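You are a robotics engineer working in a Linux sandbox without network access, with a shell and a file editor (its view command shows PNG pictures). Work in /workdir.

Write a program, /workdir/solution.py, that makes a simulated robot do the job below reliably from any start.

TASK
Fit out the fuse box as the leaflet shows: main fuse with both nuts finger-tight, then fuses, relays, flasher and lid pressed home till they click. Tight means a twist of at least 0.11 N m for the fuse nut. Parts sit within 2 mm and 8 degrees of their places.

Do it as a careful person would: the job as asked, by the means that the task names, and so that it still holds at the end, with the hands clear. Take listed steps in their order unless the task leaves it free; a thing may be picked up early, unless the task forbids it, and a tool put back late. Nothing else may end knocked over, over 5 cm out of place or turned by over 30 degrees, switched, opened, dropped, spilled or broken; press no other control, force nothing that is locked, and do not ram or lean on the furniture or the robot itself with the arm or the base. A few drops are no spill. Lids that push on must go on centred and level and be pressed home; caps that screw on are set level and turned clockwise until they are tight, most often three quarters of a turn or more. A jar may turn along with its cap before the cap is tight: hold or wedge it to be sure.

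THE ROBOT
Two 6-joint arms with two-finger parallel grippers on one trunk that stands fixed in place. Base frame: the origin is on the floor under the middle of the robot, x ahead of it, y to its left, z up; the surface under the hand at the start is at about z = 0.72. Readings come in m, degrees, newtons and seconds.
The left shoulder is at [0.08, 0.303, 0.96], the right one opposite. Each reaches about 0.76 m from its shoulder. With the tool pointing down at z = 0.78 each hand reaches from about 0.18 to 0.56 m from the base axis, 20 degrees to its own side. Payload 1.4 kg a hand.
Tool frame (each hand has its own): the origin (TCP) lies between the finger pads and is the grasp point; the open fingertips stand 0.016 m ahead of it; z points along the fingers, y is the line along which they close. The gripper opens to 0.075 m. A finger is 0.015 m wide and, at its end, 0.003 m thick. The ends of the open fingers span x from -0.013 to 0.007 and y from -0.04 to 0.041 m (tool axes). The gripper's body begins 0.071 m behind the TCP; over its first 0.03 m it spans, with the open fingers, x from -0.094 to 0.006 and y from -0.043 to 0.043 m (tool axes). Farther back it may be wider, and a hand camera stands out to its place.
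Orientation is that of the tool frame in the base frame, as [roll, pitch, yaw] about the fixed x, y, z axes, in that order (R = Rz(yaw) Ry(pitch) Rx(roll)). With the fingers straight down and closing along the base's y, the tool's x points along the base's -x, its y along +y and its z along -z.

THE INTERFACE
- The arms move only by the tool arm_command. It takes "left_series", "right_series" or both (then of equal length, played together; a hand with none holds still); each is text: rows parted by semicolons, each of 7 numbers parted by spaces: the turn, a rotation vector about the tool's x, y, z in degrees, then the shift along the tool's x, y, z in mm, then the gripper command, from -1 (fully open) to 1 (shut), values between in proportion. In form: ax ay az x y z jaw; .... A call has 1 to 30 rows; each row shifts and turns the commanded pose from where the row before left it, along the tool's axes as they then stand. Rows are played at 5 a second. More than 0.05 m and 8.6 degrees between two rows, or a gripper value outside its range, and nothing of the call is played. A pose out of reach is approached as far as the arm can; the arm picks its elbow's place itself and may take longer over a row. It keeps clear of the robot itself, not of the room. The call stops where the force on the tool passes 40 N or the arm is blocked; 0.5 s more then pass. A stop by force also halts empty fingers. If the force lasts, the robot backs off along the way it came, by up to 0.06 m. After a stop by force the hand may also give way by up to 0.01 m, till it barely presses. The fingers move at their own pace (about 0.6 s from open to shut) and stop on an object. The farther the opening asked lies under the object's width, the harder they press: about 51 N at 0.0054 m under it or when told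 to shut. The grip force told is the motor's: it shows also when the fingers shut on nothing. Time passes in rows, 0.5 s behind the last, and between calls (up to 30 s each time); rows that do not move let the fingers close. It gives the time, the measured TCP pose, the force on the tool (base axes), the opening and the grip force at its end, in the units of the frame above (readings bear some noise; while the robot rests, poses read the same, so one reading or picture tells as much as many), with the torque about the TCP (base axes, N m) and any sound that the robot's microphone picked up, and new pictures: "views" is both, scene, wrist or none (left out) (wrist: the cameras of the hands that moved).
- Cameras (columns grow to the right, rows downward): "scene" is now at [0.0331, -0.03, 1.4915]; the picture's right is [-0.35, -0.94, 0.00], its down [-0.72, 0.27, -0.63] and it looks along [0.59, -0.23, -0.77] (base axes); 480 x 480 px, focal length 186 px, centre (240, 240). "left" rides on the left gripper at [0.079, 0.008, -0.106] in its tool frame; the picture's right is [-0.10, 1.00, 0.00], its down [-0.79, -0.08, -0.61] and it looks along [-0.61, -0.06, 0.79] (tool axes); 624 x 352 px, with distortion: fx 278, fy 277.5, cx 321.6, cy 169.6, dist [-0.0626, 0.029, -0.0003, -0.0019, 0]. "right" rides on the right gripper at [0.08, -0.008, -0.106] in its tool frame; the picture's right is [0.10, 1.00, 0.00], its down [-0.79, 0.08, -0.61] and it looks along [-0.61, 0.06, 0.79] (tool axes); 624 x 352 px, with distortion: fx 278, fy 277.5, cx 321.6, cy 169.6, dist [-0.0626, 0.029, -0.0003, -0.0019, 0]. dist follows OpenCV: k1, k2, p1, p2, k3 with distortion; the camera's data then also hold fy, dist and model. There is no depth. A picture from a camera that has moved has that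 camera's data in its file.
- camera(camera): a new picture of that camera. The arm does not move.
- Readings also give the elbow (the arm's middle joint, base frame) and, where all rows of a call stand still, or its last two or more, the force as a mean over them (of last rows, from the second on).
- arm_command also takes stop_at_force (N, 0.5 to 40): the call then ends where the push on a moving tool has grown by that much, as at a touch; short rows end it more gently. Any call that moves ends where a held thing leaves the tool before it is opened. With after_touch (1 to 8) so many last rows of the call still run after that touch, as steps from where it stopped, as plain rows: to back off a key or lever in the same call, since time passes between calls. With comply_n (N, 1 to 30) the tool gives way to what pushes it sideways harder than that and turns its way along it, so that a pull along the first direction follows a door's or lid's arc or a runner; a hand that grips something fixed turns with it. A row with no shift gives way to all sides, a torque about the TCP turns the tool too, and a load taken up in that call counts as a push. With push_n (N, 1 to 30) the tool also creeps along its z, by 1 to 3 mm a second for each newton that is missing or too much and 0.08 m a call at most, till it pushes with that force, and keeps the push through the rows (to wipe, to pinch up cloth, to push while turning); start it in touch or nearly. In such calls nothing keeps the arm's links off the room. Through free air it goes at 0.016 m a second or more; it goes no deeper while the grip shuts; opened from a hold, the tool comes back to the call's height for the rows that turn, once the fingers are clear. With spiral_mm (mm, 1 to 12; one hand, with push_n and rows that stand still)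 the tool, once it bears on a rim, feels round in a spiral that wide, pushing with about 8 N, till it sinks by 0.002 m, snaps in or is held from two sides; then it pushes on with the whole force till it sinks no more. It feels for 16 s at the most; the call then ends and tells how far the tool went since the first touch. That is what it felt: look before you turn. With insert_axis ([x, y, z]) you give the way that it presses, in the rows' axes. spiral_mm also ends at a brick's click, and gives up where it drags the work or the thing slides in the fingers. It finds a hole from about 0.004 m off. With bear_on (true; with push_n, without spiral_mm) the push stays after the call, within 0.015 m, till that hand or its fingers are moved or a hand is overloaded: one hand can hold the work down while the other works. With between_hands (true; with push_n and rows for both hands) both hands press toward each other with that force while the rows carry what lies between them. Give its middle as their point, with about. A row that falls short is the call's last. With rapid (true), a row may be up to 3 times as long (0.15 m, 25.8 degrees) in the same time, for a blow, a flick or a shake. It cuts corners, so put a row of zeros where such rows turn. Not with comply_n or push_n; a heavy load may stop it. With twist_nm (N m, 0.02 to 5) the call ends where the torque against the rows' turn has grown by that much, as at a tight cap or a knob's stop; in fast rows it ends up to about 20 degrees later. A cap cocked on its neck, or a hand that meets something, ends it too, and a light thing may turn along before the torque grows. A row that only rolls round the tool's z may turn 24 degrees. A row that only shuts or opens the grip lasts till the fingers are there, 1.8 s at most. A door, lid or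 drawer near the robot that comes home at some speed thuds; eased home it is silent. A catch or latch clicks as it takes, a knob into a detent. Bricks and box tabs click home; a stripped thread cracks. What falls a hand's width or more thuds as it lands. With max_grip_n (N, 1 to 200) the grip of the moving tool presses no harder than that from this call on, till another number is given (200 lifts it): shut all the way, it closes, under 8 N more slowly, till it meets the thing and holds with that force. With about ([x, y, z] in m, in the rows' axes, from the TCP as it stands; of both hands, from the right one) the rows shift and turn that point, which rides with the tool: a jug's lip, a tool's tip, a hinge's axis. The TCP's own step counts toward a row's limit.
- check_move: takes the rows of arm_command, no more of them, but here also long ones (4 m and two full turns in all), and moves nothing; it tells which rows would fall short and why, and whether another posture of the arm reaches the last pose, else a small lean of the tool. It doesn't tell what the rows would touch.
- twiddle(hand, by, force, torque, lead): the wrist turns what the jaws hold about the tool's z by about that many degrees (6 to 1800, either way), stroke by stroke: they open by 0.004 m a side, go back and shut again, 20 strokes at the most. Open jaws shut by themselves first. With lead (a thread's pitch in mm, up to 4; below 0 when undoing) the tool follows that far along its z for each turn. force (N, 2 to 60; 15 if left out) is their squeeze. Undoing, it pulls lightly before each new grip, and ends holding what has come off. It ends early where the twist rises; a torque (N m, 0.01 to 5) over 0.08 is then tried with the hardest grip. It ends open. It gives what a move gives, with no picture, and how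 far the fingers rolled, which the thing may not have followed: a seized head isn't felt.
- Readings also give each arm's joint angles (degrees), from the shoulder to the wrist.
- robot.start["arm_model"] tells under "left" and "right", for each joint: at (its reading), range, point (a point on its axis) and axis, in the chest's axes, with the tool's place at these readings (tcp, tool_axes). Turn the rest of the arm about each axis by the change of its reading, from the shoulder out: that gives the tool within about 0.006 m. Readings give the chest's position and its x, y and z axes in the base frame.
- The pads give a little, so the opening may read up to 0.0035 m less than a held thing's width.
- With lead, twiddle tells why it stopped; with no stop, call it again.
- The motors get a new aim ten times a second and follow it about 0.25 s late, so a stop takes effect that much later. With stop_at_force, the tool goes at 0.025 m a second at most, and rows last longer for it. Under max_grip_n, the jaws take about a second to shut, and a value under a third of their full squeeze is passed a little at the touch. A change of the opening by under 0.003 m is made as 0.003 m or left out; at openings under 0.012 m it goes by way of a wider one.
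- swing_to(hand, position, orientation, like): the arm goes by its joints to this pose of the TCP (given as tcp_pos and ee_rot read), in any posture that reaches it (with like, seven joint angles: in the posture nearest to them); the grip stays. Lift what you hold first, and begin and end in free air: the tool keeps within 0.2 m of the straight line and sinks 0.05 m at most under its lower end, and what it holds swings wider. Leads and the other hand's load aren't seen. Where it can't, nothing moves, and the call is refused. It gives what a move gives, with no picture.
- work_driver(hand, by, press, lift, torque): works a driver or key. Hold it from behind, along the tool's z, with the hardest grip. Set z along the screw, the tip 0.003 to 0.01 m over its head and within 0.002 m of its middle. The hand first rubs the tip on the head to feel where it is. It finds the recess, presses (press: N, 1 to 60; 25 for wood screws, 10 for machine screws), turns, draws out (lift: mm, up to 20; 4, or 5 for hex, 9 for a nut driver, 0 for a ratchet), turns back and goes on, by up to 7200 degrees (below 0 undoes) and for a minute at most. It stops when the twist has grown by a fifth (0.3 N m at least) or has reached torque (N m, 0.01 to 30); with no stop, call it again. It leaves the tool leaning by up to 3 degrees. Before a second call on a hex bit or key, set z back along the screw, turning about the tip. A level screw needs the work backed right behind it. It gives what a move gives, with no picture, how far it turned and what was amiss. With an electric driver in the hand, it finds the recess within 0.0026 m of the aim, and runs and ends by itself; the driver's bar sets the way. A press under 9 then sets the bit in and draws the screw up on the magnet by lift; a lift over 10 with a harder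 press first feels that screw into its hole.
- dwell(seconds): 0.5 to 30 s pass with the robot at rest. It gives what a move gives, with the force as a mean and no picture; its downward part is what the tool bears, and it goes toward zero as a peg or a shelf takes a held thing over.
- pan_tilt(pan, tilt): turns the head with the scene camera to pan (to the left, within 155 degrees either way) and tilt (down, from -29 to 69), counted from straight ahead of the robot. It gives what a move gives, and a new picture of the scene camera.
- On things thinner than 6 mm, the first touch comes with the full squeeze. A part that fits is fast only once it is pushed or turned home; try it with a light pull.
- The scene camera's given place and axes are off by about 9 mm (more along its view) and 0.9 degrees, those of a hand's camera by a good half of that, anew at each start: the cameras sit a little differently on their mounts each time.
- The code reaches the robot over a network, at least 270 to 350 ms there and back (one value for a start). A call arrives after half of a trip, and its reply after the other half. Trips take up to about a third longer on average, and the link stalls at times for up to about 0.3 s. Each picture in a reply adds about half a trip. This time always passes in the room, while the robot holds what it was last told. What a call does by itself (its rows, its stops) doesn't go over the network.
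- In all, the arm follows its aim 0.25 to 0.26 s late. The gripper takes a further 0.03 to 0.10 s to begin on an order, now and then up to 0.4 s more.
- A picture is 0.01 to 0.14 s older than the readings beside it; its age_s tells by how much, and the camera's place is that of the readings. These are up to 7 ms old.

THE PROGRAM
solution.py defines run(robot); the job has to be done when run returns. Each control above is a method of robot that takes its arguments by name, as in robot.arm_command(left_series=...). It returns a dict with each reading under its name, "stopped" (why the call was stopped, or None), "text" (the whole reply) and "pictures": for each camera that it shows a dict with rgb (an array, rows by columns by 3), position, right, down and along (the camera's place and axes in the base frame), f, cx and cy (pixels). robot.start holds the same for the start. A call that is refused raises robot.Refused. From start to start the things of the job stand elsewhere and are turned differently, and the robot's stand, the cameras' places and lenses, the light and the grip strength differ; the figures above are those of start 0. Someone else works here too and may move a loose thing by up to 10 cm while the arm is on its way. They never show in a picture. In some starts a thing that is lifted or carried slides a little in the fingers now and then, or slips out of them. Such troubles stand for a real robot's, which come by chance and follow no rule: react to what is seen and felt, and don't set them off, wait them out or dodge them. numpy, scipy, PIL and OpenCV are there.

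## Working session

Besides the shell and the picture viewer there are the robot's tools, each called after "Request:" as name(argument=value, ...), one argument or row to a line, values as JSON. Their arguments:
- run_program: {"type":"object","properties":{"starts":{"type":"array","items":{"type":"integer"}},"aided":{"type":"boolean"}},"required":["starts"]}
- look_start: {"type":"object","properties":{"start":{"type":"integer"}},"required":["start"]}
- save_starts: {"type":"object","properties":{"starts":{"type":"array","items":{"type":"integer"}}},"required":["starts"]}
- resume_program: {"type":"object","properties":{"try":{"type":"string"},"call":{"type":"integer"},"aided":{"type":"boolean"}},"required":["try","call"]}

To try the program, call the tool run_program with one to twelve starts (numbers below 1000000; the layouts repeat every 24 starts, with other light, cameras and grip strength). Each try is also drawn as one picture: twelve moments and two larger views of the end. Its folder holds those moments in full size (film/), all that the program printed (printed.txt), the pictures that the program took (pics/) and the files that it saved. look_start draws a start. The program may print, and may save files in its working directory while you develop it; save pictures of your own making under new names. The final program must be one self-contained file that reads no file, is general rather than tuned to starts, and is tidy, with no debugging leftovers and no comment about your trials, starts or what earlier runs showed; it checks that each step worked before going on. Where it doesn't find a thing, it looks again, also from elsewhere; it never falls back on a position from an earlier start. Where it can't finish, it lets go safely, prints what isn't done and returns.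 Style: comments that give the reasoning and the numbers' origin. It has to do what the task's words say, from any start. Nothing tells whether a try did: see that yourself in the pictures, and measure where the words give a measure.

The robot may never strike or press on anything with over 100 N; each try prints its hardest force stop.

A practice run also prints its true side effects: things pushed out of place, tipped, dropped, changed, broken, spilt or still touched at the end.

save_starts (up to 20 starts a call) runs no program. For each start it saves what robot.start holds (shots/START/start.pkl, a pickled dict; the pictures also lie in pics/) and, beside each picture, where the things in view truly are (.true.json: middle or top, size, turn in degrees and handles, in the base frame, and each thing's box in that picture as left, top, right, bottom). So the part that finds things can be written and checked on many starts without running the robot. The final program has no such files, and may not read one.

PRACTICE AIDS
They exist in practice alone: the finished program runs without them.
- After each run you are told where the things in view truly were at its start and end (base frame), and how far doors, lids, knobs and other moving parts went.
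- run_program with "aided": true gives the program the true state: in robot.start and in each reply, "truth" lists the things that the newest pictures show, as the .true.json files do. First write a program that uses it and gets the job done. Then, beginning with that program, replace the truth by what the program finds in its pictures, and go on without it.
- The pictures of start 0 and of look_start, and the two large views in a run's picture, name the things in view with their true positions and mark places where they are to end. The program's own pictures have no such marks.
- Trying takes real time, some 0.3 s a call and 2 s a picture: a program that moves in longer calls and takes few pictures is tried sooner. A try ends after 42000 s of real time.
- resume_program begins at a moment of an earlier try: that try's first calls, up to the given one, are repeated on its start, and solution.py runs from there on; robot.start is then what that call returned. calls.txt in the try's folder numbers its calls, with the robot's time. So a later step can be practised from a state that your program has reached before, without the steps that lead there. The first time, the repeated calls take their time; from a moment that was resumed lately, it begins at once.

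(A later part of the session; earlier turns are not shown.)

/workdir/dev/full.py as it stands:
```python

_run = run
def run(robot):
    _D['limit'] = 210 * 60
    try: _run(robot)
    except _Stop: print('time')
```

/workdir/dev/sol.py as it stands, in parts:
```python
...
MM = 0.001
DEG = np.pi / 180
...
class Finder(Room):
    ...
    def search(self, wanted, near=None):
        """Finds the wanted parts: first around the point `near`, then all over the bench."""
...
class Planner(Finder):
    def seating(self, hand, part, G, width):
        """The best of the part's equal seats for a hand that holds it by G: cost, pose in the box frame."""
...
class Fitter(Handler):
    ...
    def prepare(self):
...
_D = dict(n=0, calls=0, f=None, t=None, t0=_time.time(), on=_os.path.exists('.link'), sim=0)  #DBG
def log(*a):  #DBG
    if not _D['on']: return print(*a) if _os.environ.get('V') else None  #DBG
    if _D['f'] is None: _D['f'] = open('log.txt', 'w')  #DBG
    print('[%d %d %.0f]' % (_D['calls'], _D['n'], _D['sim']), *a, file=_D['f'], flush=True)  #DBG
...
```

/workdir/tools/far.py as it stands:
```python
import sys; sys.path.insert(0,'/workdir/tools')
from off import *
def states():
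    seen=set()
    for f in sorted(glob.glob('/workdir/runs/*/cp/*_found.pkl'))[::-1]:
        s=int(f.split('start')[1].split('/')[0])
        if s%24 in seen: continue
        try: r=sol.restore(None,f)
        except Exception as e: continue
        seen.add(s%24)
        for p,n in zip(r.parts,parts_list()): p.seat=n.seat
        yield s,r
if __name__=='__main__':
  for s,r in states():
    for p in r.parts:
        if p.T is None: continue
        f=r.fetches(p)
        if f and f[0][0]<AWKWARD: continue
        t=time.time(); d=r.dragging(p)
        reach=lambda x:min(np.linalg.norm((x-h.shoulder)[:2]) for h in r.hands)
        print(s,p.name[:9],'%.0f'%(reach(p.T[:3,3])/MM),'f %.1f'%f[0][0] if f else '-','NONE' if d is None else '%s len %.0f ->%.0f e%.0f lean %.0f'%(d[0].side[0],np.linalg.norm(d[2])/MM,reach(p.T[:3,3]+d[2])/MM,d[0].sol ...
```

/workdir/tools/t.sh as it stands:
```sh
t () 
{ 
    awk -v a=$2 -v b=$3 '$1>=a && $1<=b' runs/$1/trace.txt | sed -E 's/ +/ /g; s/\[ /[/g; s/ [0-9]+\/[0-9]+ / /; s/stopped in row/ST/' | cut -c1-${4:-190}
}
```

View /workdir/pics/a.png

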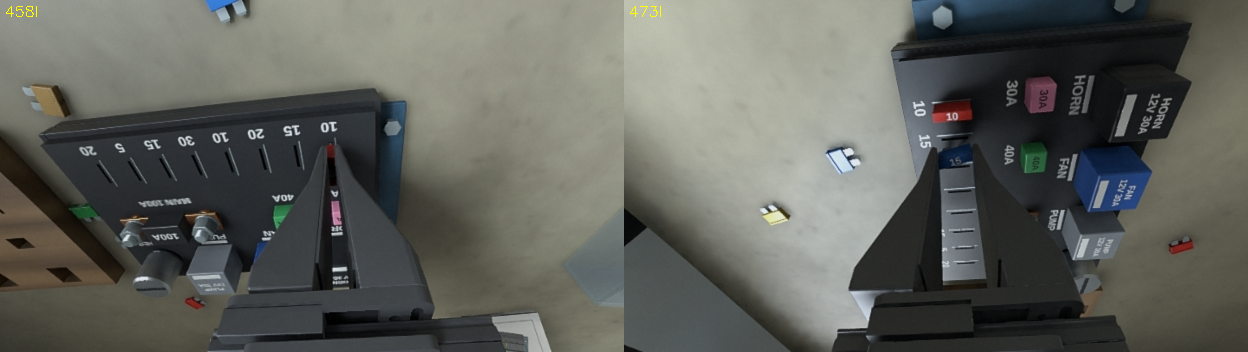

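```bash
cd /workdir && python3 - <<'E'
import glob,re
for d in sorted(glob.glob('runs/059*')):
    o=[];a=b=0;w=''
    for l in open(d+'/log.txt'):
        if re.search(r'\] box *$',l): a+=1
        elif '] box [' in l: b+=1
        elif '] shut ' in l: w='%.0f'%(1000*float(l.split()[-1]))
        elif 'RESULT' in l: o.append('%s:%d/%d'%(w,a,a+b)); a=b=0
    print(d[-2:],*o)
E
sed -n '1,/def prospects/p' src/s7_plan.py | grep -v '#DBG$'
```

```text
49 18:0/9 13:0/90 13:0/74 12:0/13 12:0/15 28:9/17 28:13/13 28:15/15 28:17/17 5:0/15 5:0/12 5:0/10 5:0/8 5:0/19 5:0/11 5:0/17 5:0/16 14:16/16
51 18:0/11 13:0/76 13:0/83 14:0/18 14:7/16 28:10/18 28:14/16 28:13/13 28:13/13 5:0/22 19:29/29 5:0/16 5:0/14 5:0/11 5:0/18 5:0/17 5:0/16 14:14/14
69 18:0/5 13:1/72 13:10/60 14:0/15 12:0/19 28:17/17 28:18/18 28:13/13 28:0/15 5:0/22 5:0/11 5:0/13 5:0/18 5:0/13 5:0/12 5:0/8 5:0/14 14:14/14
72 18:0/9 13:0/70 13:0/62 14:0/16 14:13/14 28:14/14 28:18/18 28:14/14 28:12/12 5:0/18 5:0/17 5:0/13 19:6/16 19:0/22 5:0/11 5:0/16 5:0/16 50:15/15
74 18:0/7 13:1/346 14:0/12 14:0/16 28:17/17 28:14/15 28:13/13 28:15/15 5:0/18 5:0/14 5:0/24 5:0/19 5:0/24 5:0/24 5:0/14 5:0/17
82 18:0/12 13:0/94 13:0/78 14:0/18 14:0/12 28:7/13 28:12/12 28:17/17 28:14/14 5:0/16 19:114/114 5:0/13 5:0/16 5:0/14 5:0/11 5:0/24 5:0/12 50:24/24
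84 18:0/8 13:3/279 13:0/165 14:0/18 14:0/13 28:36/36 28:45/45 28:29/29 28:55/55 5:0/15 5:0/20 5:0/13 5:0/18 5:0/10 5:0/16 5:0/15 5:0/22 50:24/24
95 18:0/6 13:0/78 13:24/129 14:0/23 14:14/18 28:6/21 28:13/13 28:16/16 28:20/20 5:0/16 5:0/12 5:0/18 5:0/26 5:0/11 5:0/18


# ---------------------------------------------------------------- planning
# Most parts lie on their side, and no one grip both lifts them and fits them.  So one hand picks the
# part with its head sticking out, and the other takes it by the head.  A part that lies badly for
# this is first moved to a better place.

RELEASE = 5 * MM        # the fingers open by this much to let go of a fitted part
THREAD = 7.5 * MM       # a nut that rests on its stud is this far above its seat: six turns of an M8 thread
PITCH = 1.25 * MM
NUT_OPENING = 19 * MM   # 2 mm a side beyond its corners
NUT_LIFT = 10 * MM      # the fingers turn back this much higher


def backed(T, distance):
    """Tool poses drawn back, half upward and half along the fingers.  Under the plate there is no room to rise."""
    way = UP * (T[..., 0, 3:] > UNDER_PLATE) - T[..., :3, 2]
    return poses(T[..., :3, 3] + distance * way / np.linalg.norm(way, axis=-1, keepdims=True), T[..., :3, :3])


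def strain(hand, q):
    """A cost for postures near the joints' limits or with a straight elbow; NaN when out of reach.
    The elbow's steps scatter by 0.25 degrees at a bend of 60, by 0.7 at 35 and by 1.5 at 25."""
    margin = np.minimum(q - hand.limits[:, 0], hand.limits[:, 1] - q).min(-1)
    return np.clip(1 - margin / (20 * DEG), 0, None) + np.clip((44 * DEG / q[..., 2]) ** 3 - 0.4, 0, None)


def gripper_gap(A, a, B, b):
    """The room between two grippers at the poses A and B with the openings a and b, fingertips aside."""
    (ours, our_radii), (theirs, their_radii) = gripper_points(round(a, 3)), gripper_points(round(b, 3))
    ours, our_radii = apply(inv(B) @ A, ours[our_radii > 0]), our_radii[our_radii > 0]
    return min((cKDTree(theirs[their_radii == r]).query(ours, distance_upper_bound=0.15)[0] - our_radii).min() - r
               for r in np.unique(their_radii)[1:])


@functools.lru_cache(maxsize=1)
def meeting_places():
    """Random poses low over the bench between the arms, among which a handover is sought."""
    places = np.random.default_rng(0).uniform([0.26, -0.12, 0.79], [0.40, 0.12, 0.89], (20000, 3))
    return poses(places, Rotation.random(len(places), random_state=0).as_matrix())


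class Planner(Finder):
    def seating(self, hand, part, G, width):
        """The best of the part's equal seats for a hand that holds it by G: cost, pose in the box frame."""
        seats = part.seat @ part.kind.turns
        lift = shift(z=THREAD * (part.kind.name == "nut"))      # a nut is gripped anew as it goes down
        T = self.box @ seats @ G
        cost = strain(hand, hand.postures(T, STRETCHED + 6 * DEG)) + strain(hand, hand.postures(shift(z=part.kind.hover) @ T, STRETCHED))
        cost += 0.3 * (1 + T[:, :3, 0] @ self.box[:3, 0])        # from the front the camera sees most marks
        for k in np.argsort(cost)[:(cost < 9).sum()]:
            if self.room(hand, lift @ T[k], width + RELEASE, [part])[0] > 0.5 * MM:
                return cost[k], seats[k]
        return np.inf, None

    def fitting_grips(self, part, slack=0.7):
        """The hands and grips that can fit the part, from the best to those that cost `slack` more."""
        options = [(self.seating(hand, part, grip.G, grip.width)[0] + abs(grip.lean) / (25 * DEG) + (grip.width > 20 * MM) * 0.5, hand, grip)
                   for hand in self.hands for grip in part.kind.top_grips]
        options.sort(key=lambda option: option[0])
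        return [option for option in options if option[0] < min(options[0][0] + slack, np.inf)]

    def ways(self, part, up, fitting):
        """The hands and grips that can start the part to its seat when it lies with `up` upward."""
        if up[2] > 0.5:
            return fitting
        ways = []
        for grip in () if part.kind.flat else part.kind.offering_grips(up):
            for hand in self.hands:
                costs = (cost for cost, taker, top in fitting
                         if taker is not hand and gripper_gap(grip.G, grip.width + 0.012, top.G, top.width + 0.01) > 8 * MM)
                ways += [(cost + abs(grip.lean) / (40 * DEG), hand, grip) for cost in itertools.islice(costs, 1)]
        return ways

    def grasp_cost(self, hand, part, T, grip, elbow=BENT, graze=0.0):
        """Cost of closing the fingers at the pose T, and the opening to come with.  They may `graze` things by so much."""
        cost = strain(hand, hand.postures(T, elbow)) + 0 * strain(hand, hand.postures(backed(T, 0.035), STRETCHED))
        way, best = np.array([backed(T, d) for d in (1.5 * MM, 8 * MM, 20 * MM, 35 * MM)]), (np.inf, None)
        for extra, spare in (0.0, 16 * MM), (0.4, 10 * MM), (1.0, 6 * MM):
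            if cost + extra < min(best[0], 9):
                opening = min(grip.width + spare, FULL_OPENING)
                room = self.room(hand, way, opening, [part] if part.kind.name != "lid" else [], floor=False).min()
                if room > 0.5 * MM - graze and self.room(hand, way[0], opening, [part])[0] > -graze:
                    best = min(best, (cost + extra + max(0, 1.5 - room / (2.5 * MM), 1.5 - room / (0.6 * MM)), opening))
        return best

    def plugged(self, part):
        """Whether the part stands in one of the block's slots."""
        over = np.abs(apply(inv(self.block), part.T[:3, 3])) < BLOCK.corners.max(0) + 0.015
        return part.kind.name == "blade" and part.T[2, 2] > 0.5 and over[:2].all()

    def direct(self, part, fitting):
        """A hand, grip and opening with which the part can go from where it lies to its seat."""
        options = [(cost + extra, hand, grip, opening) for cost, hand, grip in self.ways(part, part.kind.up(part.T), fitting)
                   for extra, opening in [self.grasp_cost(hand, part, part.T @ grip.G, grip)] if extra < 2.5]
        return min(options, key=lambda option: option[0])[1:] if options and not self.plugged(part) else None

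    def fetches(self, part, graze=0.0):
        """Hands, grips, twists and openings that can lift the part, best first.  Where no grip is in
        reach, the fingers come twisted against the part and turn it as they close."""
        up, options = part.kind.up(part.T), []
        grips = part.kind.prying_grips() if self.plugged(part) else part.kind.any_grips(up, (0, -3, 3, -6, 6) if graze else (0,))
        for twists in ([0], [-12, 12], [-25, 25], [-38, 38]):
            for hand, grip, twist in itertools.product(self.hands, grips, np.array(twists) * DEG):
                T = part.T @ pose(R=rot(up * twist)) @ grip.G
                extra, opening = self.grasp_cost(hand, part, T, grip, STRETCHED, graze)
                if extra < 9:
                    options.append((extra + grip.cost + abs(twist) / (15 * DEG), hand, grip, twist, opening))
            if options:
                return sorted(options, key=lambda option: option[0])
        return []

    def prospects(self, part, T):
```

```bash
cd /workdir && tools/ed dev/full.py <<'E'
sub('s7', '''        options = [(self.seating(hand, part, grip.G, grip.width)[0] + abs(grip.lean) / (25 * DEG) + (grip.width > 20 * MM) * 0.5, hand, grip)
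''', '''        wide = 1.2 if part.kind.name == "blade" else 0.5        # held by its edges, a blade tips in the fingers
        options = [(self.seating(hand, part, grip.G, grip.width)[0] + abs(grip.lean) / (25 * DEG) + wide * (grip.width > 19 * MM), hand, grip)
''')
E
cat tools/dry.py | tail -12; for a in "059_start51 1290 1420" "059_start51 1735 1770" "059_start72 1490 1625"; do tools/l $a ' box |settled|checkpoint|cand|faces|FOUND|locate' 130; echo; done; tools/l 059_start84 2290 2335 ' box|settled|checkpoint|cand|faces|FOUND|locate' 100
```

```text
    r=copy.copy(r); r.parts=[copy.copy(p) for p in r.parts]; r.hands=[copy.copy(h) for h in r.hands]
    r.__class__=Dry; r.robot=Rb; r.all=[]
    for p in r.parts: p.fitted=p.done=p.doubted=p.reread=False; p.turned=0.; p.shunned=[]; p.upset=False; p.ends=None
    return r
if __name__=='__main__':
  for s,r in states():
    if sys.argv[1:] and str(s%24) not in sys.argv[1:]: continue
    r=dry(r); t=time.time()
    for p in r.parts:
        if p.T is None: p.done=True; print('missing',p.name)
    r.fit_all()
    print(s%24,'%.0fs'%(time.time()-t),[p.name for p in r.parts if not p.done],'; '.join('%s%d %s'%(n[0]*(n!='fit'),k,' '.join(st)) for k,n,st in r.all if len(st)>3 or any(x[0] in '!dS(' for x in st)),flush=True)
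[1296 381 2916] shut right 0.0272 0.0280
[1297 381 2918] LAY pump relay [0.32 0.02 0.73] [0 -1 0]
[1304 381 2936] PICK pump relay left [0 -1 0] [1 0 0] 0 0 0.0210 0.0440
[1309 382 2951] print neutral [0.04 0 -0 0.01]
[1317 383 2964] shut left 0.0272 0.0280
[1318 383 2967] MEET [0.39 0.1 0.82] [-0.3 -0.63 -0.71] [0.46 0.56 -0.69] [0 1 0] 10
[1323 385 2975] held left 3.73 [-0.38 -0.34 -0.19]
[1329 386 2989] held right 4.11 [1.36 0.38 0.72]
[1329 386 2989] print neutral [0 0 0.02 0 ]
[1329 386 2989] TROUBLE the pump relay may be held the wrong way round 
[1333 386 2995] LAY pump relay [0.32 0.02 0.73] [0 1 -0]
[1360 391 3073] print neutral [0.2 -0.01 -0.02 -0.02]
[1360 391 3073] PICK pump relay left [0 -1 0] [1 0 0] 0 0 0.0210 0.0440
[1364 392 3083] print neutral [0.24 -0.02 -0.02 0.01]
[1376 393 3102] shut left 0.0272 0.0280
[1377 393 3104] MEET [0.39 0.1 0.82] [-0.3 -0.63 -0.71] [0.46 0.56 -0.69] [0 1 0] 10
[1383 395 3121] held left 1.83 [2.56 -0.72 0.32]
[1388 396 3133] held right 2.03 [1.74 0.06 0.94]
[1388 396 3133] print neutral [0.01 0 -0 0.01]
[1400 396 3150] shut right 0.0 0.0280
[1401 396 3152] TROUBLE the right hand missed the pump relay 
[1405 396 3158] LAY pump relay [0.32 0.02 0.73] [0 -1 0]

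[1749 479 3853] shut right 0.0182 0.0191
[1750 479 3855] MEET [0.36 -0.03 0.79] [-0.33 0.4 -0.86] [0.44 -0.74 -0.51] [-1 0 0] 0
[1756 481 3874] held right 8.12 [-0.44 -0.01 -0.09]
[1763 482 3889] held left 4.52 [-0.38 0.34 -0.21]
[1766 482 3900] shut left 0.025 0.0191
[1767 482 3901] TROUBLE the left hand missed the 15 A#2 

[1490 406 3254] pressed 12.0 [-1.95 0.18 13.39]
[1492 407 3256] box
[1492 407 3256] at [0.1 0.38 4.19] [-0.07 0.32 0.08] [-2.79 -0.21 2.48] 
[1493 407 3258] pressed 20.0 [-0.29 0.86 21.68]
[1495 408 3261] box
[1495 408 3261] at [0.26 0.31 -0.74] [-0.14 0.43 0.07] [-2.19 0.62 5.89] heard: snap
[1497 409 3266] RESULT pump relay
[1497 409 3266] PICK flasher right [0.89 -0.45 0 ] [0.45 0.89 0 ] 15 0 0.0210 0.0437
[1501 410 3275] print flasher 0.0 0.56465286
[1510 411 3290] shut right 0.0256 0.0277
[1511 411 3292] LAY flasher [0.38 0.04 0.73] [0.89 -0.46 0 ]
[1514 411 3298] TROUBLE the right arm was stopped: stopped in row 6 (right hand): the held thing left the tool; the commanded pose
[1533 416 3333] PICK flasher right [-0 1 -0] [-1 -0 0] 0 0 0.0210 0.0440
[1537 417 3342] print flasher -12.0 0.5534526
[1545 418 3355] shut right 0.0254 0.0278
[1547 418 3358] TROUBLE the right arm was stopped: stopped in row 7 (right hand): the held thing left the tool; the commanded pose
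[1566 423 3391] PICK flasher right [-0 1 -0] [1 0 0] 0 0 0.0210 0.0440
[1581 425 3419] shut right 0.0264 0.0280
[1582 425 3421] LAY flasher [0.32 -0.08 0.73] [-0 1 0]
[1589 425 3437] PICK flasher left [-0 1 0] [-1 -0 0] 0 0 0.0210 0.0440
[1594 426 3450] print flasher -24.0 0.4900336
[1609 427 3473] shut left 0.0268 0.0278
[1610 427 3475] MEET [0.34 0.07 0.8 ] [-0.11 -0.86 -0.5 ] [0.38 0.3 -0.87] [0 1 0] 20
[1617 429 3496] held left 2.43 [0 0 0]
[1617 429 3496] print flasher -57.0 0.49537534
[1618 429 3498] TROUBLE out of the right arm's reach 
[1621 429 3501] LAY flasher [0.32 -0.08 0.73] [-0.99 0.15 0 ]

[2294 810 4616] at [-0.16 -0.38 10.92] [-0.21 -0.08 -0.06] [0.8 0.59 1 ] 
[2295 810 4619] pressed 5.0 [-1.31 -0.75 8.02]
[2297 811 4622] at [0.1 0.03 10.55] [-0.15 -0.12 -0.02] [-0.01 0.23 3.33] 
[2298 811 4624] pressed 12.0 [-0.09 -0.41 14.63]
[2300 812 4627] at [4.81 -0.97 9.81] [0.05 -1.3 -0.43] [2.68 1.24 3.28] 
[2300 812 4627] gauge 1.2 [9.87 -0.31 19.51]
[2310 819 4643] at [0.04 0.38 11.26] [-0.39 -0.31 -0.09] [1.1 0.23 1.82] 
[2311 819 4646] pressed 5.0 [-0.38 -0.48 8.19]
[2313 820 4648] at [2.56 0.34 10.74] [-0.26 -0.84 -0.29] [-1.09 -0.42 0.3 ] 
[2314 820 4651] pressed 12.0 [1.2 -1.26 11.53]
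[2316 821 4654] at [16.2 -0.56 3.73] [0.69 -2.97 -1.3 ] [-0.36 -0.37 3.97] 
[2316 821 4654] gauge 7.3 [11.44 -0.5 11.21]
[2326 828 4669] at [-0.71 0.64 9.33] [-0.17 -0.02 -0.09] [1 -0.13 1.87] 
[2327 828 4672] pressed 5.0 [-1.43 -0.67 7.87]
[2329 829 4674] at [0.15 0.37 9.06] [-0.15 -0.24 -0.18] [1.49 0.27 2.96] 
[2330 829 4677] pressed 12.0 [1.23 -0.97 11.59]
[2332 830 4680] at [11.7 -0.16 1.4 ] [0.55 -2.24 -1.1 ] [3.39 2.25 3.2 ] 
[2332 830 4680] TROUBLE the flasher did not click 
```

```bash
cd /workdir && source tools/t.sh; t 059_start51 1388 1402 170; sed -n '/def hand_over/,/def move/p' src/s8_work.py | grep -v '#DBG$'; tools/vv 059_start51 2 395 396
```

```text
1388 3133.0 send r tip [378.04 84.66 843.07] q [59.16 24.92 125.01 -19.29 97.53 -91.81] F [0.06 0.01 -0.08] M [-0.04 -0.02 0.03] op 0.039 0.1 
1389 3135.3 send r tip [387.06 92.88 832.85] q [58.71 28.5 122.21 -20. 97.33 -91.99] F [-0.4 -0.7 2.5] M [-0.08 0.05 -0.02] op 0.039 0.2 
1390 3137.0 send r tip [388.55 95.52 830.26] q [58.74 29.4 121.41 -20. 97.36 -92. ] F [-2.2 -1.1 1.9] M [-0.02 0.04 0. ] op 0.039 0.1 
1391 3138.3 send r tip [388.86 95.18 830.06] q [58.69 29.42 121.42 -20. 97.38 -91.98] F [-0.1 -1.3 1.8] M [-0.08 0.04 -0.01] op 0.039 0.1 
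1392 3139.5 send r tip [388.56 95.58 829.81] q [58.74 29.48 121.39 -20.02 97.36 -92. ] F [-0.5 -0.2 1.7] M [-0.06 0.06 -0.03] op 0.039 0.0 
1393 3140.8 send r tip [388.74 95.57 829.7 ] q [58.73 29.52 121.39 -20.1 97.38 -91.98] F [-1. 0.8 2.4] M [-0.04 0.06 -0.02] op 0.039 0.1 
1394 3142.0 send r tip [388.45 96.06 828.98] q [58.79 29.67 121.36 -20.22 97.38 -91.99] F [-1.1 -0.4 1.7] M [-0.03 0.04 -0.03] op 0.039 0.2 
1395 3143.3 send r tip [388.9 95.8 829.36] q [58.73 29.62 121.4 -20.3 97.38 -91.98] F [-0.3 -0.1 1. ] M [-0.09 0.02 -0.01] op 0.039 0.1 
1396 3144.6 send r tip [388.9 95.74 829.3 ] q [58.72 29.63 121.41 -20.3 97.38 -91.98] F [0. 0.1 1.9] M [-0.04 0.02 0. ] op 0.039 0.1 
1397 3145.8 send r tip [388.76 96.04 829. ] q [58.76 29.71 121.4 -20.4 97.41 -91.97] F [0.4 -0.4 1.6] M [-0.05 0.03 0.02] op 0.039 0.0 
1398 3147.1 send r tip [388.86 95.38 828.56] q [58.71 29.71 121.53 -20.5 97.38 -91.98] F [0.4 -0.9 0.4] M [-0.04 0.01 0.01] op 0.039 0.0 
1399 3148.4 send r tip [388.49 95.42 828.27] q [58.76 29.72 121.54 -20.47 97.41 -91.97] F [0.2 -0.8 0.6] M [0. 0.02 0.01] op 0.039 0.0 
1400 3150.1 send r tip [388.98 96.55 829.73] q [58.77 29.69 121.51 -20.79 97.41 -91.99] F [-0.15 -0.43 0.72] M [0.01 0.02 0. ] op 0.0 42.3 
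1401 3151.7 send r tip [389.27 96.31 829.67] q [58.72 29.7 121.51 -20.8 97.38 -92. ] F [-0.17 -0.34 0. ] M [0.05 -0.02 0.03] op 0.0381 0.1 
1402 3152.8 send l tip [394.96 101.44 810.27] q [8.33 47.81 91.52 51.01 46.3 48.98] F [-0.1 0.1 -0.6] M [0.02 -0.06 0. ] op 0.0269 55.0 
    def hand_over(self, giver, fitting):
        taker, part = self.other(giver), giver.load
        P, grip = self.meeting(giver, taker, fitting)
        if P is None:
            raise Trouble("no handover was found for the " + part.name)
        self.in_hand(giver, P @ inv(giver.grip))
        taker.set_opening(grip.width + 0.01)
        P = giver.tool() @ giver.grip
        self.travel(taker, taker.solve(P @ grip.G @ shift(z=-0.05)), alone=False)
        taker.go(P @ grip.G @ shift(z=-0.02))
        taker.settle(P @ grip.G @ shift(z=-0.02), within=1.5 * MM)
        view = self.look(taker)
        Q = self.trace_held(part.kind, P, [view], 4, 1)
        printed = read_print(part.kind, Q, [view])
        if np.linalg.norm(between(Q, printed)[3:]) < 30 * DEG:
            Q = printed
        elif part.kind.name == "flasher" or not part.reread:        # if it is found as before, it was only glare
            giver.grip, part.reread = inv(giver.tool()) @ printed, True
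            raise Trouble("the %s may be held the wrong way round" % part.name)
        taker.go(Q @ grip.G @ shift(z=-3 * MM))
        taker.settle(Q @ grip.G)
        if not self.shut(taker, grip.width):
            taker.set_opening(grip.width + 0.01)
            raise Trouble("the %s hand missed the %s" % (taker.side, part.name))
        giver.set_opening(giver.opening + 0.012)
        taker.play([taker.command])
        taker.load, taker.grip, giver.load = part, inv(grip.G), None
        taker.grip[[0, 2], 3] = (inv(taker.tool()) @ Q)[[0, 2], 3]
        self.back_away(giver)
        taker.check_load()
        return taker

    def move(self, part, fetches, fitting):
```

View /workdir/pics/a.png

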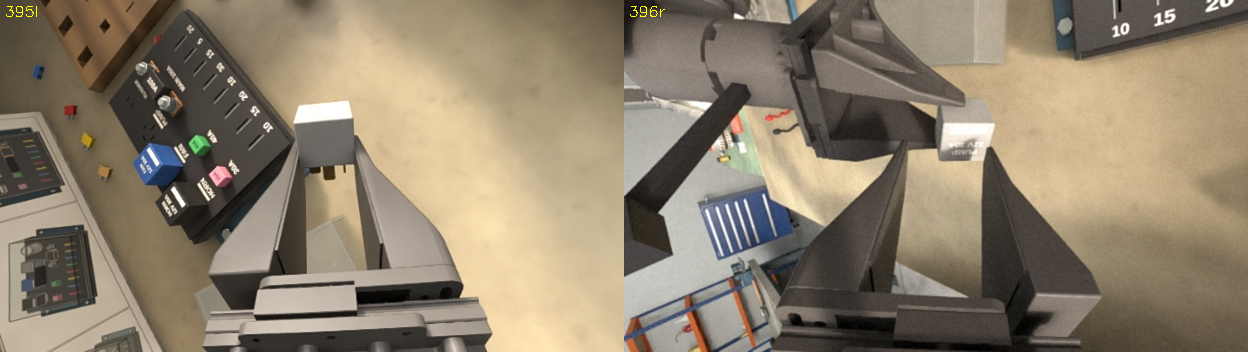

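Request:
save_starts(
  starts=[1000,1001,1002,1003,1004,1005,1006,1007,1008,1009,1010,1011,1012,1013,1014,1015,1016,1017,1018,95],
)

```text
shots/1000: start.pkl, pics/000_scene.true.json, pics/000_right.true.json, pics/000_left.true.json
shots/1001: start.pkl, pics/000_scene.true.json, pics/000_right.true.json, pics/000_left.true.json
shots/1002: start.pkl, pics/000_scene.true.json, pics/000_right.true.json, pics/000_left.true.json
shots/1003: start.pkl, pics/000_scene.true.json, pics/000_right.true.json, pics/000_left.true.json
shots/1004: start.pkl, pics/000_scene.true.json, pics/000_right.true.json, pics/000_left.true.json
shots/1005: start.pkl, pics/000_scene.true.json, pics/000_right.true.json, pics/000_left.true.json
shots/1006: start.pkl, pics/000_scene.true.json, pics/000_right.true.json, pics/000_left.true.json
shots/1007: start.pkl, pics/000_scene.true.json, pics/000_right.true.json, pics/000_left.true.json
shots/1008: start.pkl, pics/000_scene.true.json, pics/000_right.true.json, pics/000_left.true.json
shots/1009: start.pkl, pics/000_scene.true.json, pics/000_right.true.json, pics/000_left.true.json
shots/1010: start.pkl, pics/000_scene.true.json, pics/000_right.true.json, pics/000_left.true.json
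shots/1011: start.pkl, pics/000_scene.true.json, pics/000_right.true.json, pics/000_left.true.json
shots/1012: start.pkl, pics/000_scene.true.json, pics/000_right.true.json, pics/000_left.true.json
shots/1013: start.pkl, pics/000_scene.true.json, pics/000_right.true.json, pics/000_left.true.json
shots/1014: start.pkl, pics/000_scene.true.json, pics/000_right.true.json, pics/000_left.true.json
shots/1015: start.pkl, pics/000_scene.true.json, pics/000_right.true.json, pics/000_left.true.json
shots/1016: start.pkl, pics/000_scene.true.json, pics/000_right.true.json, pics/000_left.true.json
shots/1017: start.pkl, pics/000_scene.true.json, pics/000_right.true.json, pics/000_left.true.json
shots/1018: start.pkl, pics/000_scene.true.json, pics/000_right.true.json, pics/000_left.true.json
shots/95: start.pkl, pics/000_scene.true.json, pics/000_right.true.json, pics/000_left.true.json
```

```bash
cd /workdir
ls shots/1000 shots/1000/pics
```

```text
shots/1000:
pics
start.pkl

shots/1000/pics:
000_left.json
000_left.png
000_left.true.json
000_right.json
000_right.png
000_right.true.json
000_scene.json
000_scene.png
000_scene.true.json
```

Request:
save_starts(
  starts=[1019,1020,1021,1022,1023,1024,1025,1026,1027,1028,1029,1030,1031,1032,1033,1034,1035,1036,1037,63],
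)

```text
shots/1019: start.pkl, pics/000_scene.true.json, pics/000_right.true.json, pics/000_left.true.json
shots/1020: start.pkl, pics/000_scene.true.json, pics/000_right.true.json, pics/000_left.true.json
shots/1021: start.pkl, pics/000_scene.true.json, pics/000_right.true.json, pics/000_left.true.json
shots/1022: start.pkl, pics/000_scene.true.json, pics/000_right.true.json, pics/000_left.true.json
shots/1023: start.pkl, pics/000_scene.true.json, pics/000_right.true.json, pics/000_left.true.json
shots/1024: start.pkl, pics/000_scene.true.json, pics/000_right.true.json, pics/000_left.true.json
shots/1025: start.pkl, pics/000_scene.true.json, pics/000_right.true.json, pics/000_left.true.json
shots/1026: start.pkl, pics/000_scene.true.json, pics/000_right.true.json, pics/000_left.true.json
shots/1027: start.pkl, pics/000_scene.true.json, pics/000_right.true.json, pics/000_left.true.json
shots/1028: start.pkl, pics/000_scene.true.json, pics/000_right.true.json, pics/000_left.true.json
shots/1029: start.pkl, pics/000_scene.true.json, pics/000_right.true.json, pics/000_left.true.json
shots/1030: start.pkl, pics/000_scene.true.json, pics/000_right.true.json, pics/000_left.true.json
shots/1031: start.pkl, pics/000_scene.true.json, pics/000_right.true.json, pics/000_left.true.json
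shots/1032: start.pkl, pics/000_scene.true.json, pics/000_right.true.json, pics/000_left.true.json
shots/1033: start.pkl, pics/000_scene.true.json, pics/000_right.true.json, pics/000_left.true.json
shots/1034: start.pkl, pics/000_scene.true.json, pics/000_right.true.json, pics/000_left.true.json
shots/1035: start.pkl, pics/000_scene.true.json, pics/000_right.true.json, pics/000_left.true.json
shots/1036: start.pkl, pics/000_scene.true.json, pics/000_right.true.json, pics/000_left.true.json
shots/1037: start.pkl, pics/000_scene.true.json, pics/000_right.true.json, pics/000_left.true.json
shots/63: start.pkl, pics/000_scene.true.json, pics/000_right.true.json, pics/000_left.true.json
```

Request:
save_starts(
  starts=[1038,1039,1040,1041,1042,1043,1044,1045,1046,1047,1048,1049,1050,1051,1052,1053,1054,1055,1056,1057],
)

```text
shots/1038: start.pkl, pics/000_scene.true.json, pics/000_right.true.json, pics/000_left.true.json
shots/1039: start.pkl, pics/000_scene.true.json, pics/000_right.true.json, pics/000_left.true.json
shots/1040: start.pkl, pics/000_scene.true.json, pics/000_right.true.json, pics/000_left.true.json
shots/1041: start.pkl, pics/000_scene.true.json, pics/000_right.true.json, pics/000_left.true.json
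shots/1042: start.pkl, pics/000_scene.true.json, pics/000_right.true.json, pics/000_left.true.json
shots/1043: start.pkl, pics/000_scene.true.json, pics/000_right.true.json, pics/000_left.true.json
shots/1044: start.pkl, pics/000_scene.true.json, pics/000_right.true.json, pics/000_left.true.json
shots/1045: start.pkl, pics/000_scene.true.json, pics/000_right.true.json, pics/000_left.true.json
shots/1046: start.pkl, pics/000_scene.true.json, pics/000_right.true.json, pics/000_left.true.json
shots/1047: start.pkl, pics/000_scene.true.json, pics/000_right.true.json, pics/000_left.true.json
shots/1048: start.pkl, pics/000_scene.true.json, pics/000_right.true.json, pics/000_left.true.json
shots/1049: start.pkl, pics/000_scene.true.json, pics/000_right.true.json, pics/000_left.true.json
shots/1050: start.pkl, pics/000_scene.true.json, pics/000_right.true.json, pics/000_left.true.json
shots/1051: start.pkl, pics/000_scene.true.json, pics/000_right.true.json, pics/000_left.true.json
shots/1052: start.pkl, pics/000_scene.true.json, pics/000_right.true.json, pics/000_left.true.json
shots/1053: start.pkl, pics/000_scene.true.json, pics/000_right.true.json, pics/000_left.true.json
shots/1054: start.pkl, pics/000_scene.true.json, pics/000_right.true.json, pics/000_left.true.json
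shots/1055: start.pkl, pics/000_scene.true.json, pics/000_right.true.json, pics/000_left.true.json
shots/1056: start.pkl, pics/000_scene.true.json, pics/000_right.true.json, pics/000_left.true.json
shots/1057: start.pkl, pics/000_scene.true.json, pics/000_right.true.json, pics/000_left.true.json
```

```bash
cd /workdir && cat > /tmp/t.py <<'E'
import cv2,numpy as np
T=[]
for s in [95,63]+list(range(1000,1058)):
    a=np.vstack([cv2.resize(cv2.imread('shots/%d/pics/000_%s.png'%(s,c)),(104,59),interpolation=cv2.INTER_AREA) for c in('left','right')])
    cv2.putText(a,str(s),(2,12),0,.42,(0,0,255),1); T.append(a)
cv2.imwrite('pics/a.png',np.vstack([np.hstack(T[i:i+12]) for i in range(0,60,12)]))
E
python3 /tmp/t.py
```

```text
(no output)
```

View /workdir/pics/a.png

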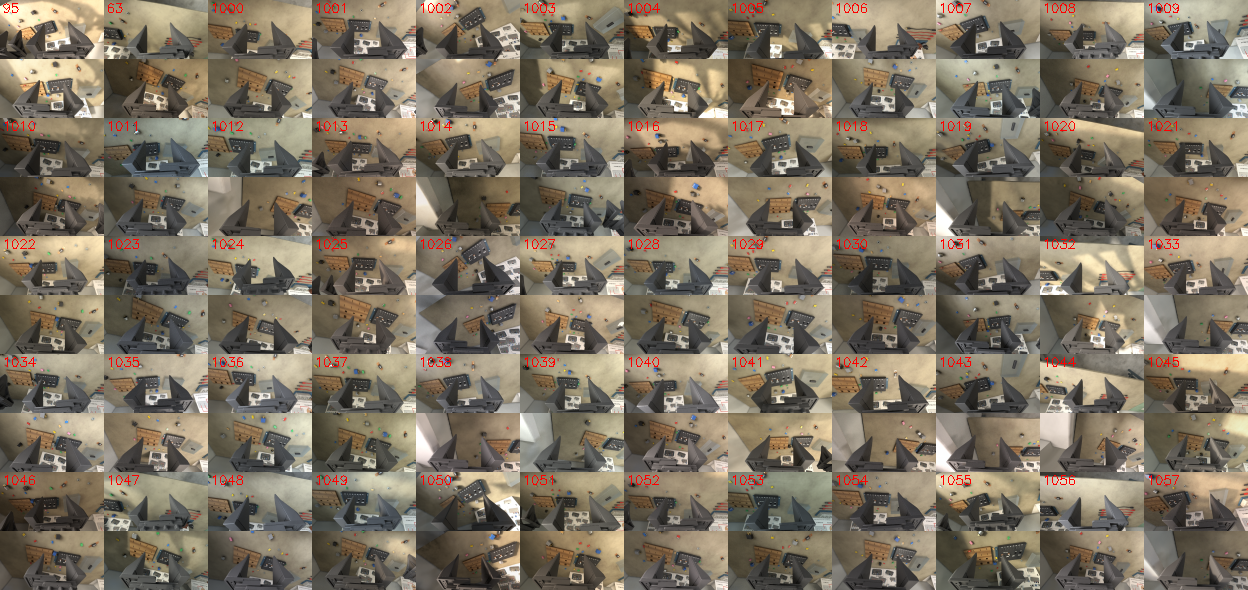

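```bash
cd /workdir && cat > dev/e22.py <<'E'

def run(robot):
    _D['limit'] = 26 * 60
    try: Fitter(robot).prepare()
    except _Stop: print('time')
E
tools/build dev/e22.py; for s in 49 51 69 72 74 82 84; do d=runs/059_start$s; rm -rf $d/s $d/h $d/pics; (cd $d/v; ls | awk '$0+0>90' | xargs -r rm); done; rm -rf runs/059_start95/{pics,s,h}; rm -f shots/10*/start.pkl; find . -type f | wc -l
```

```text
7293
```

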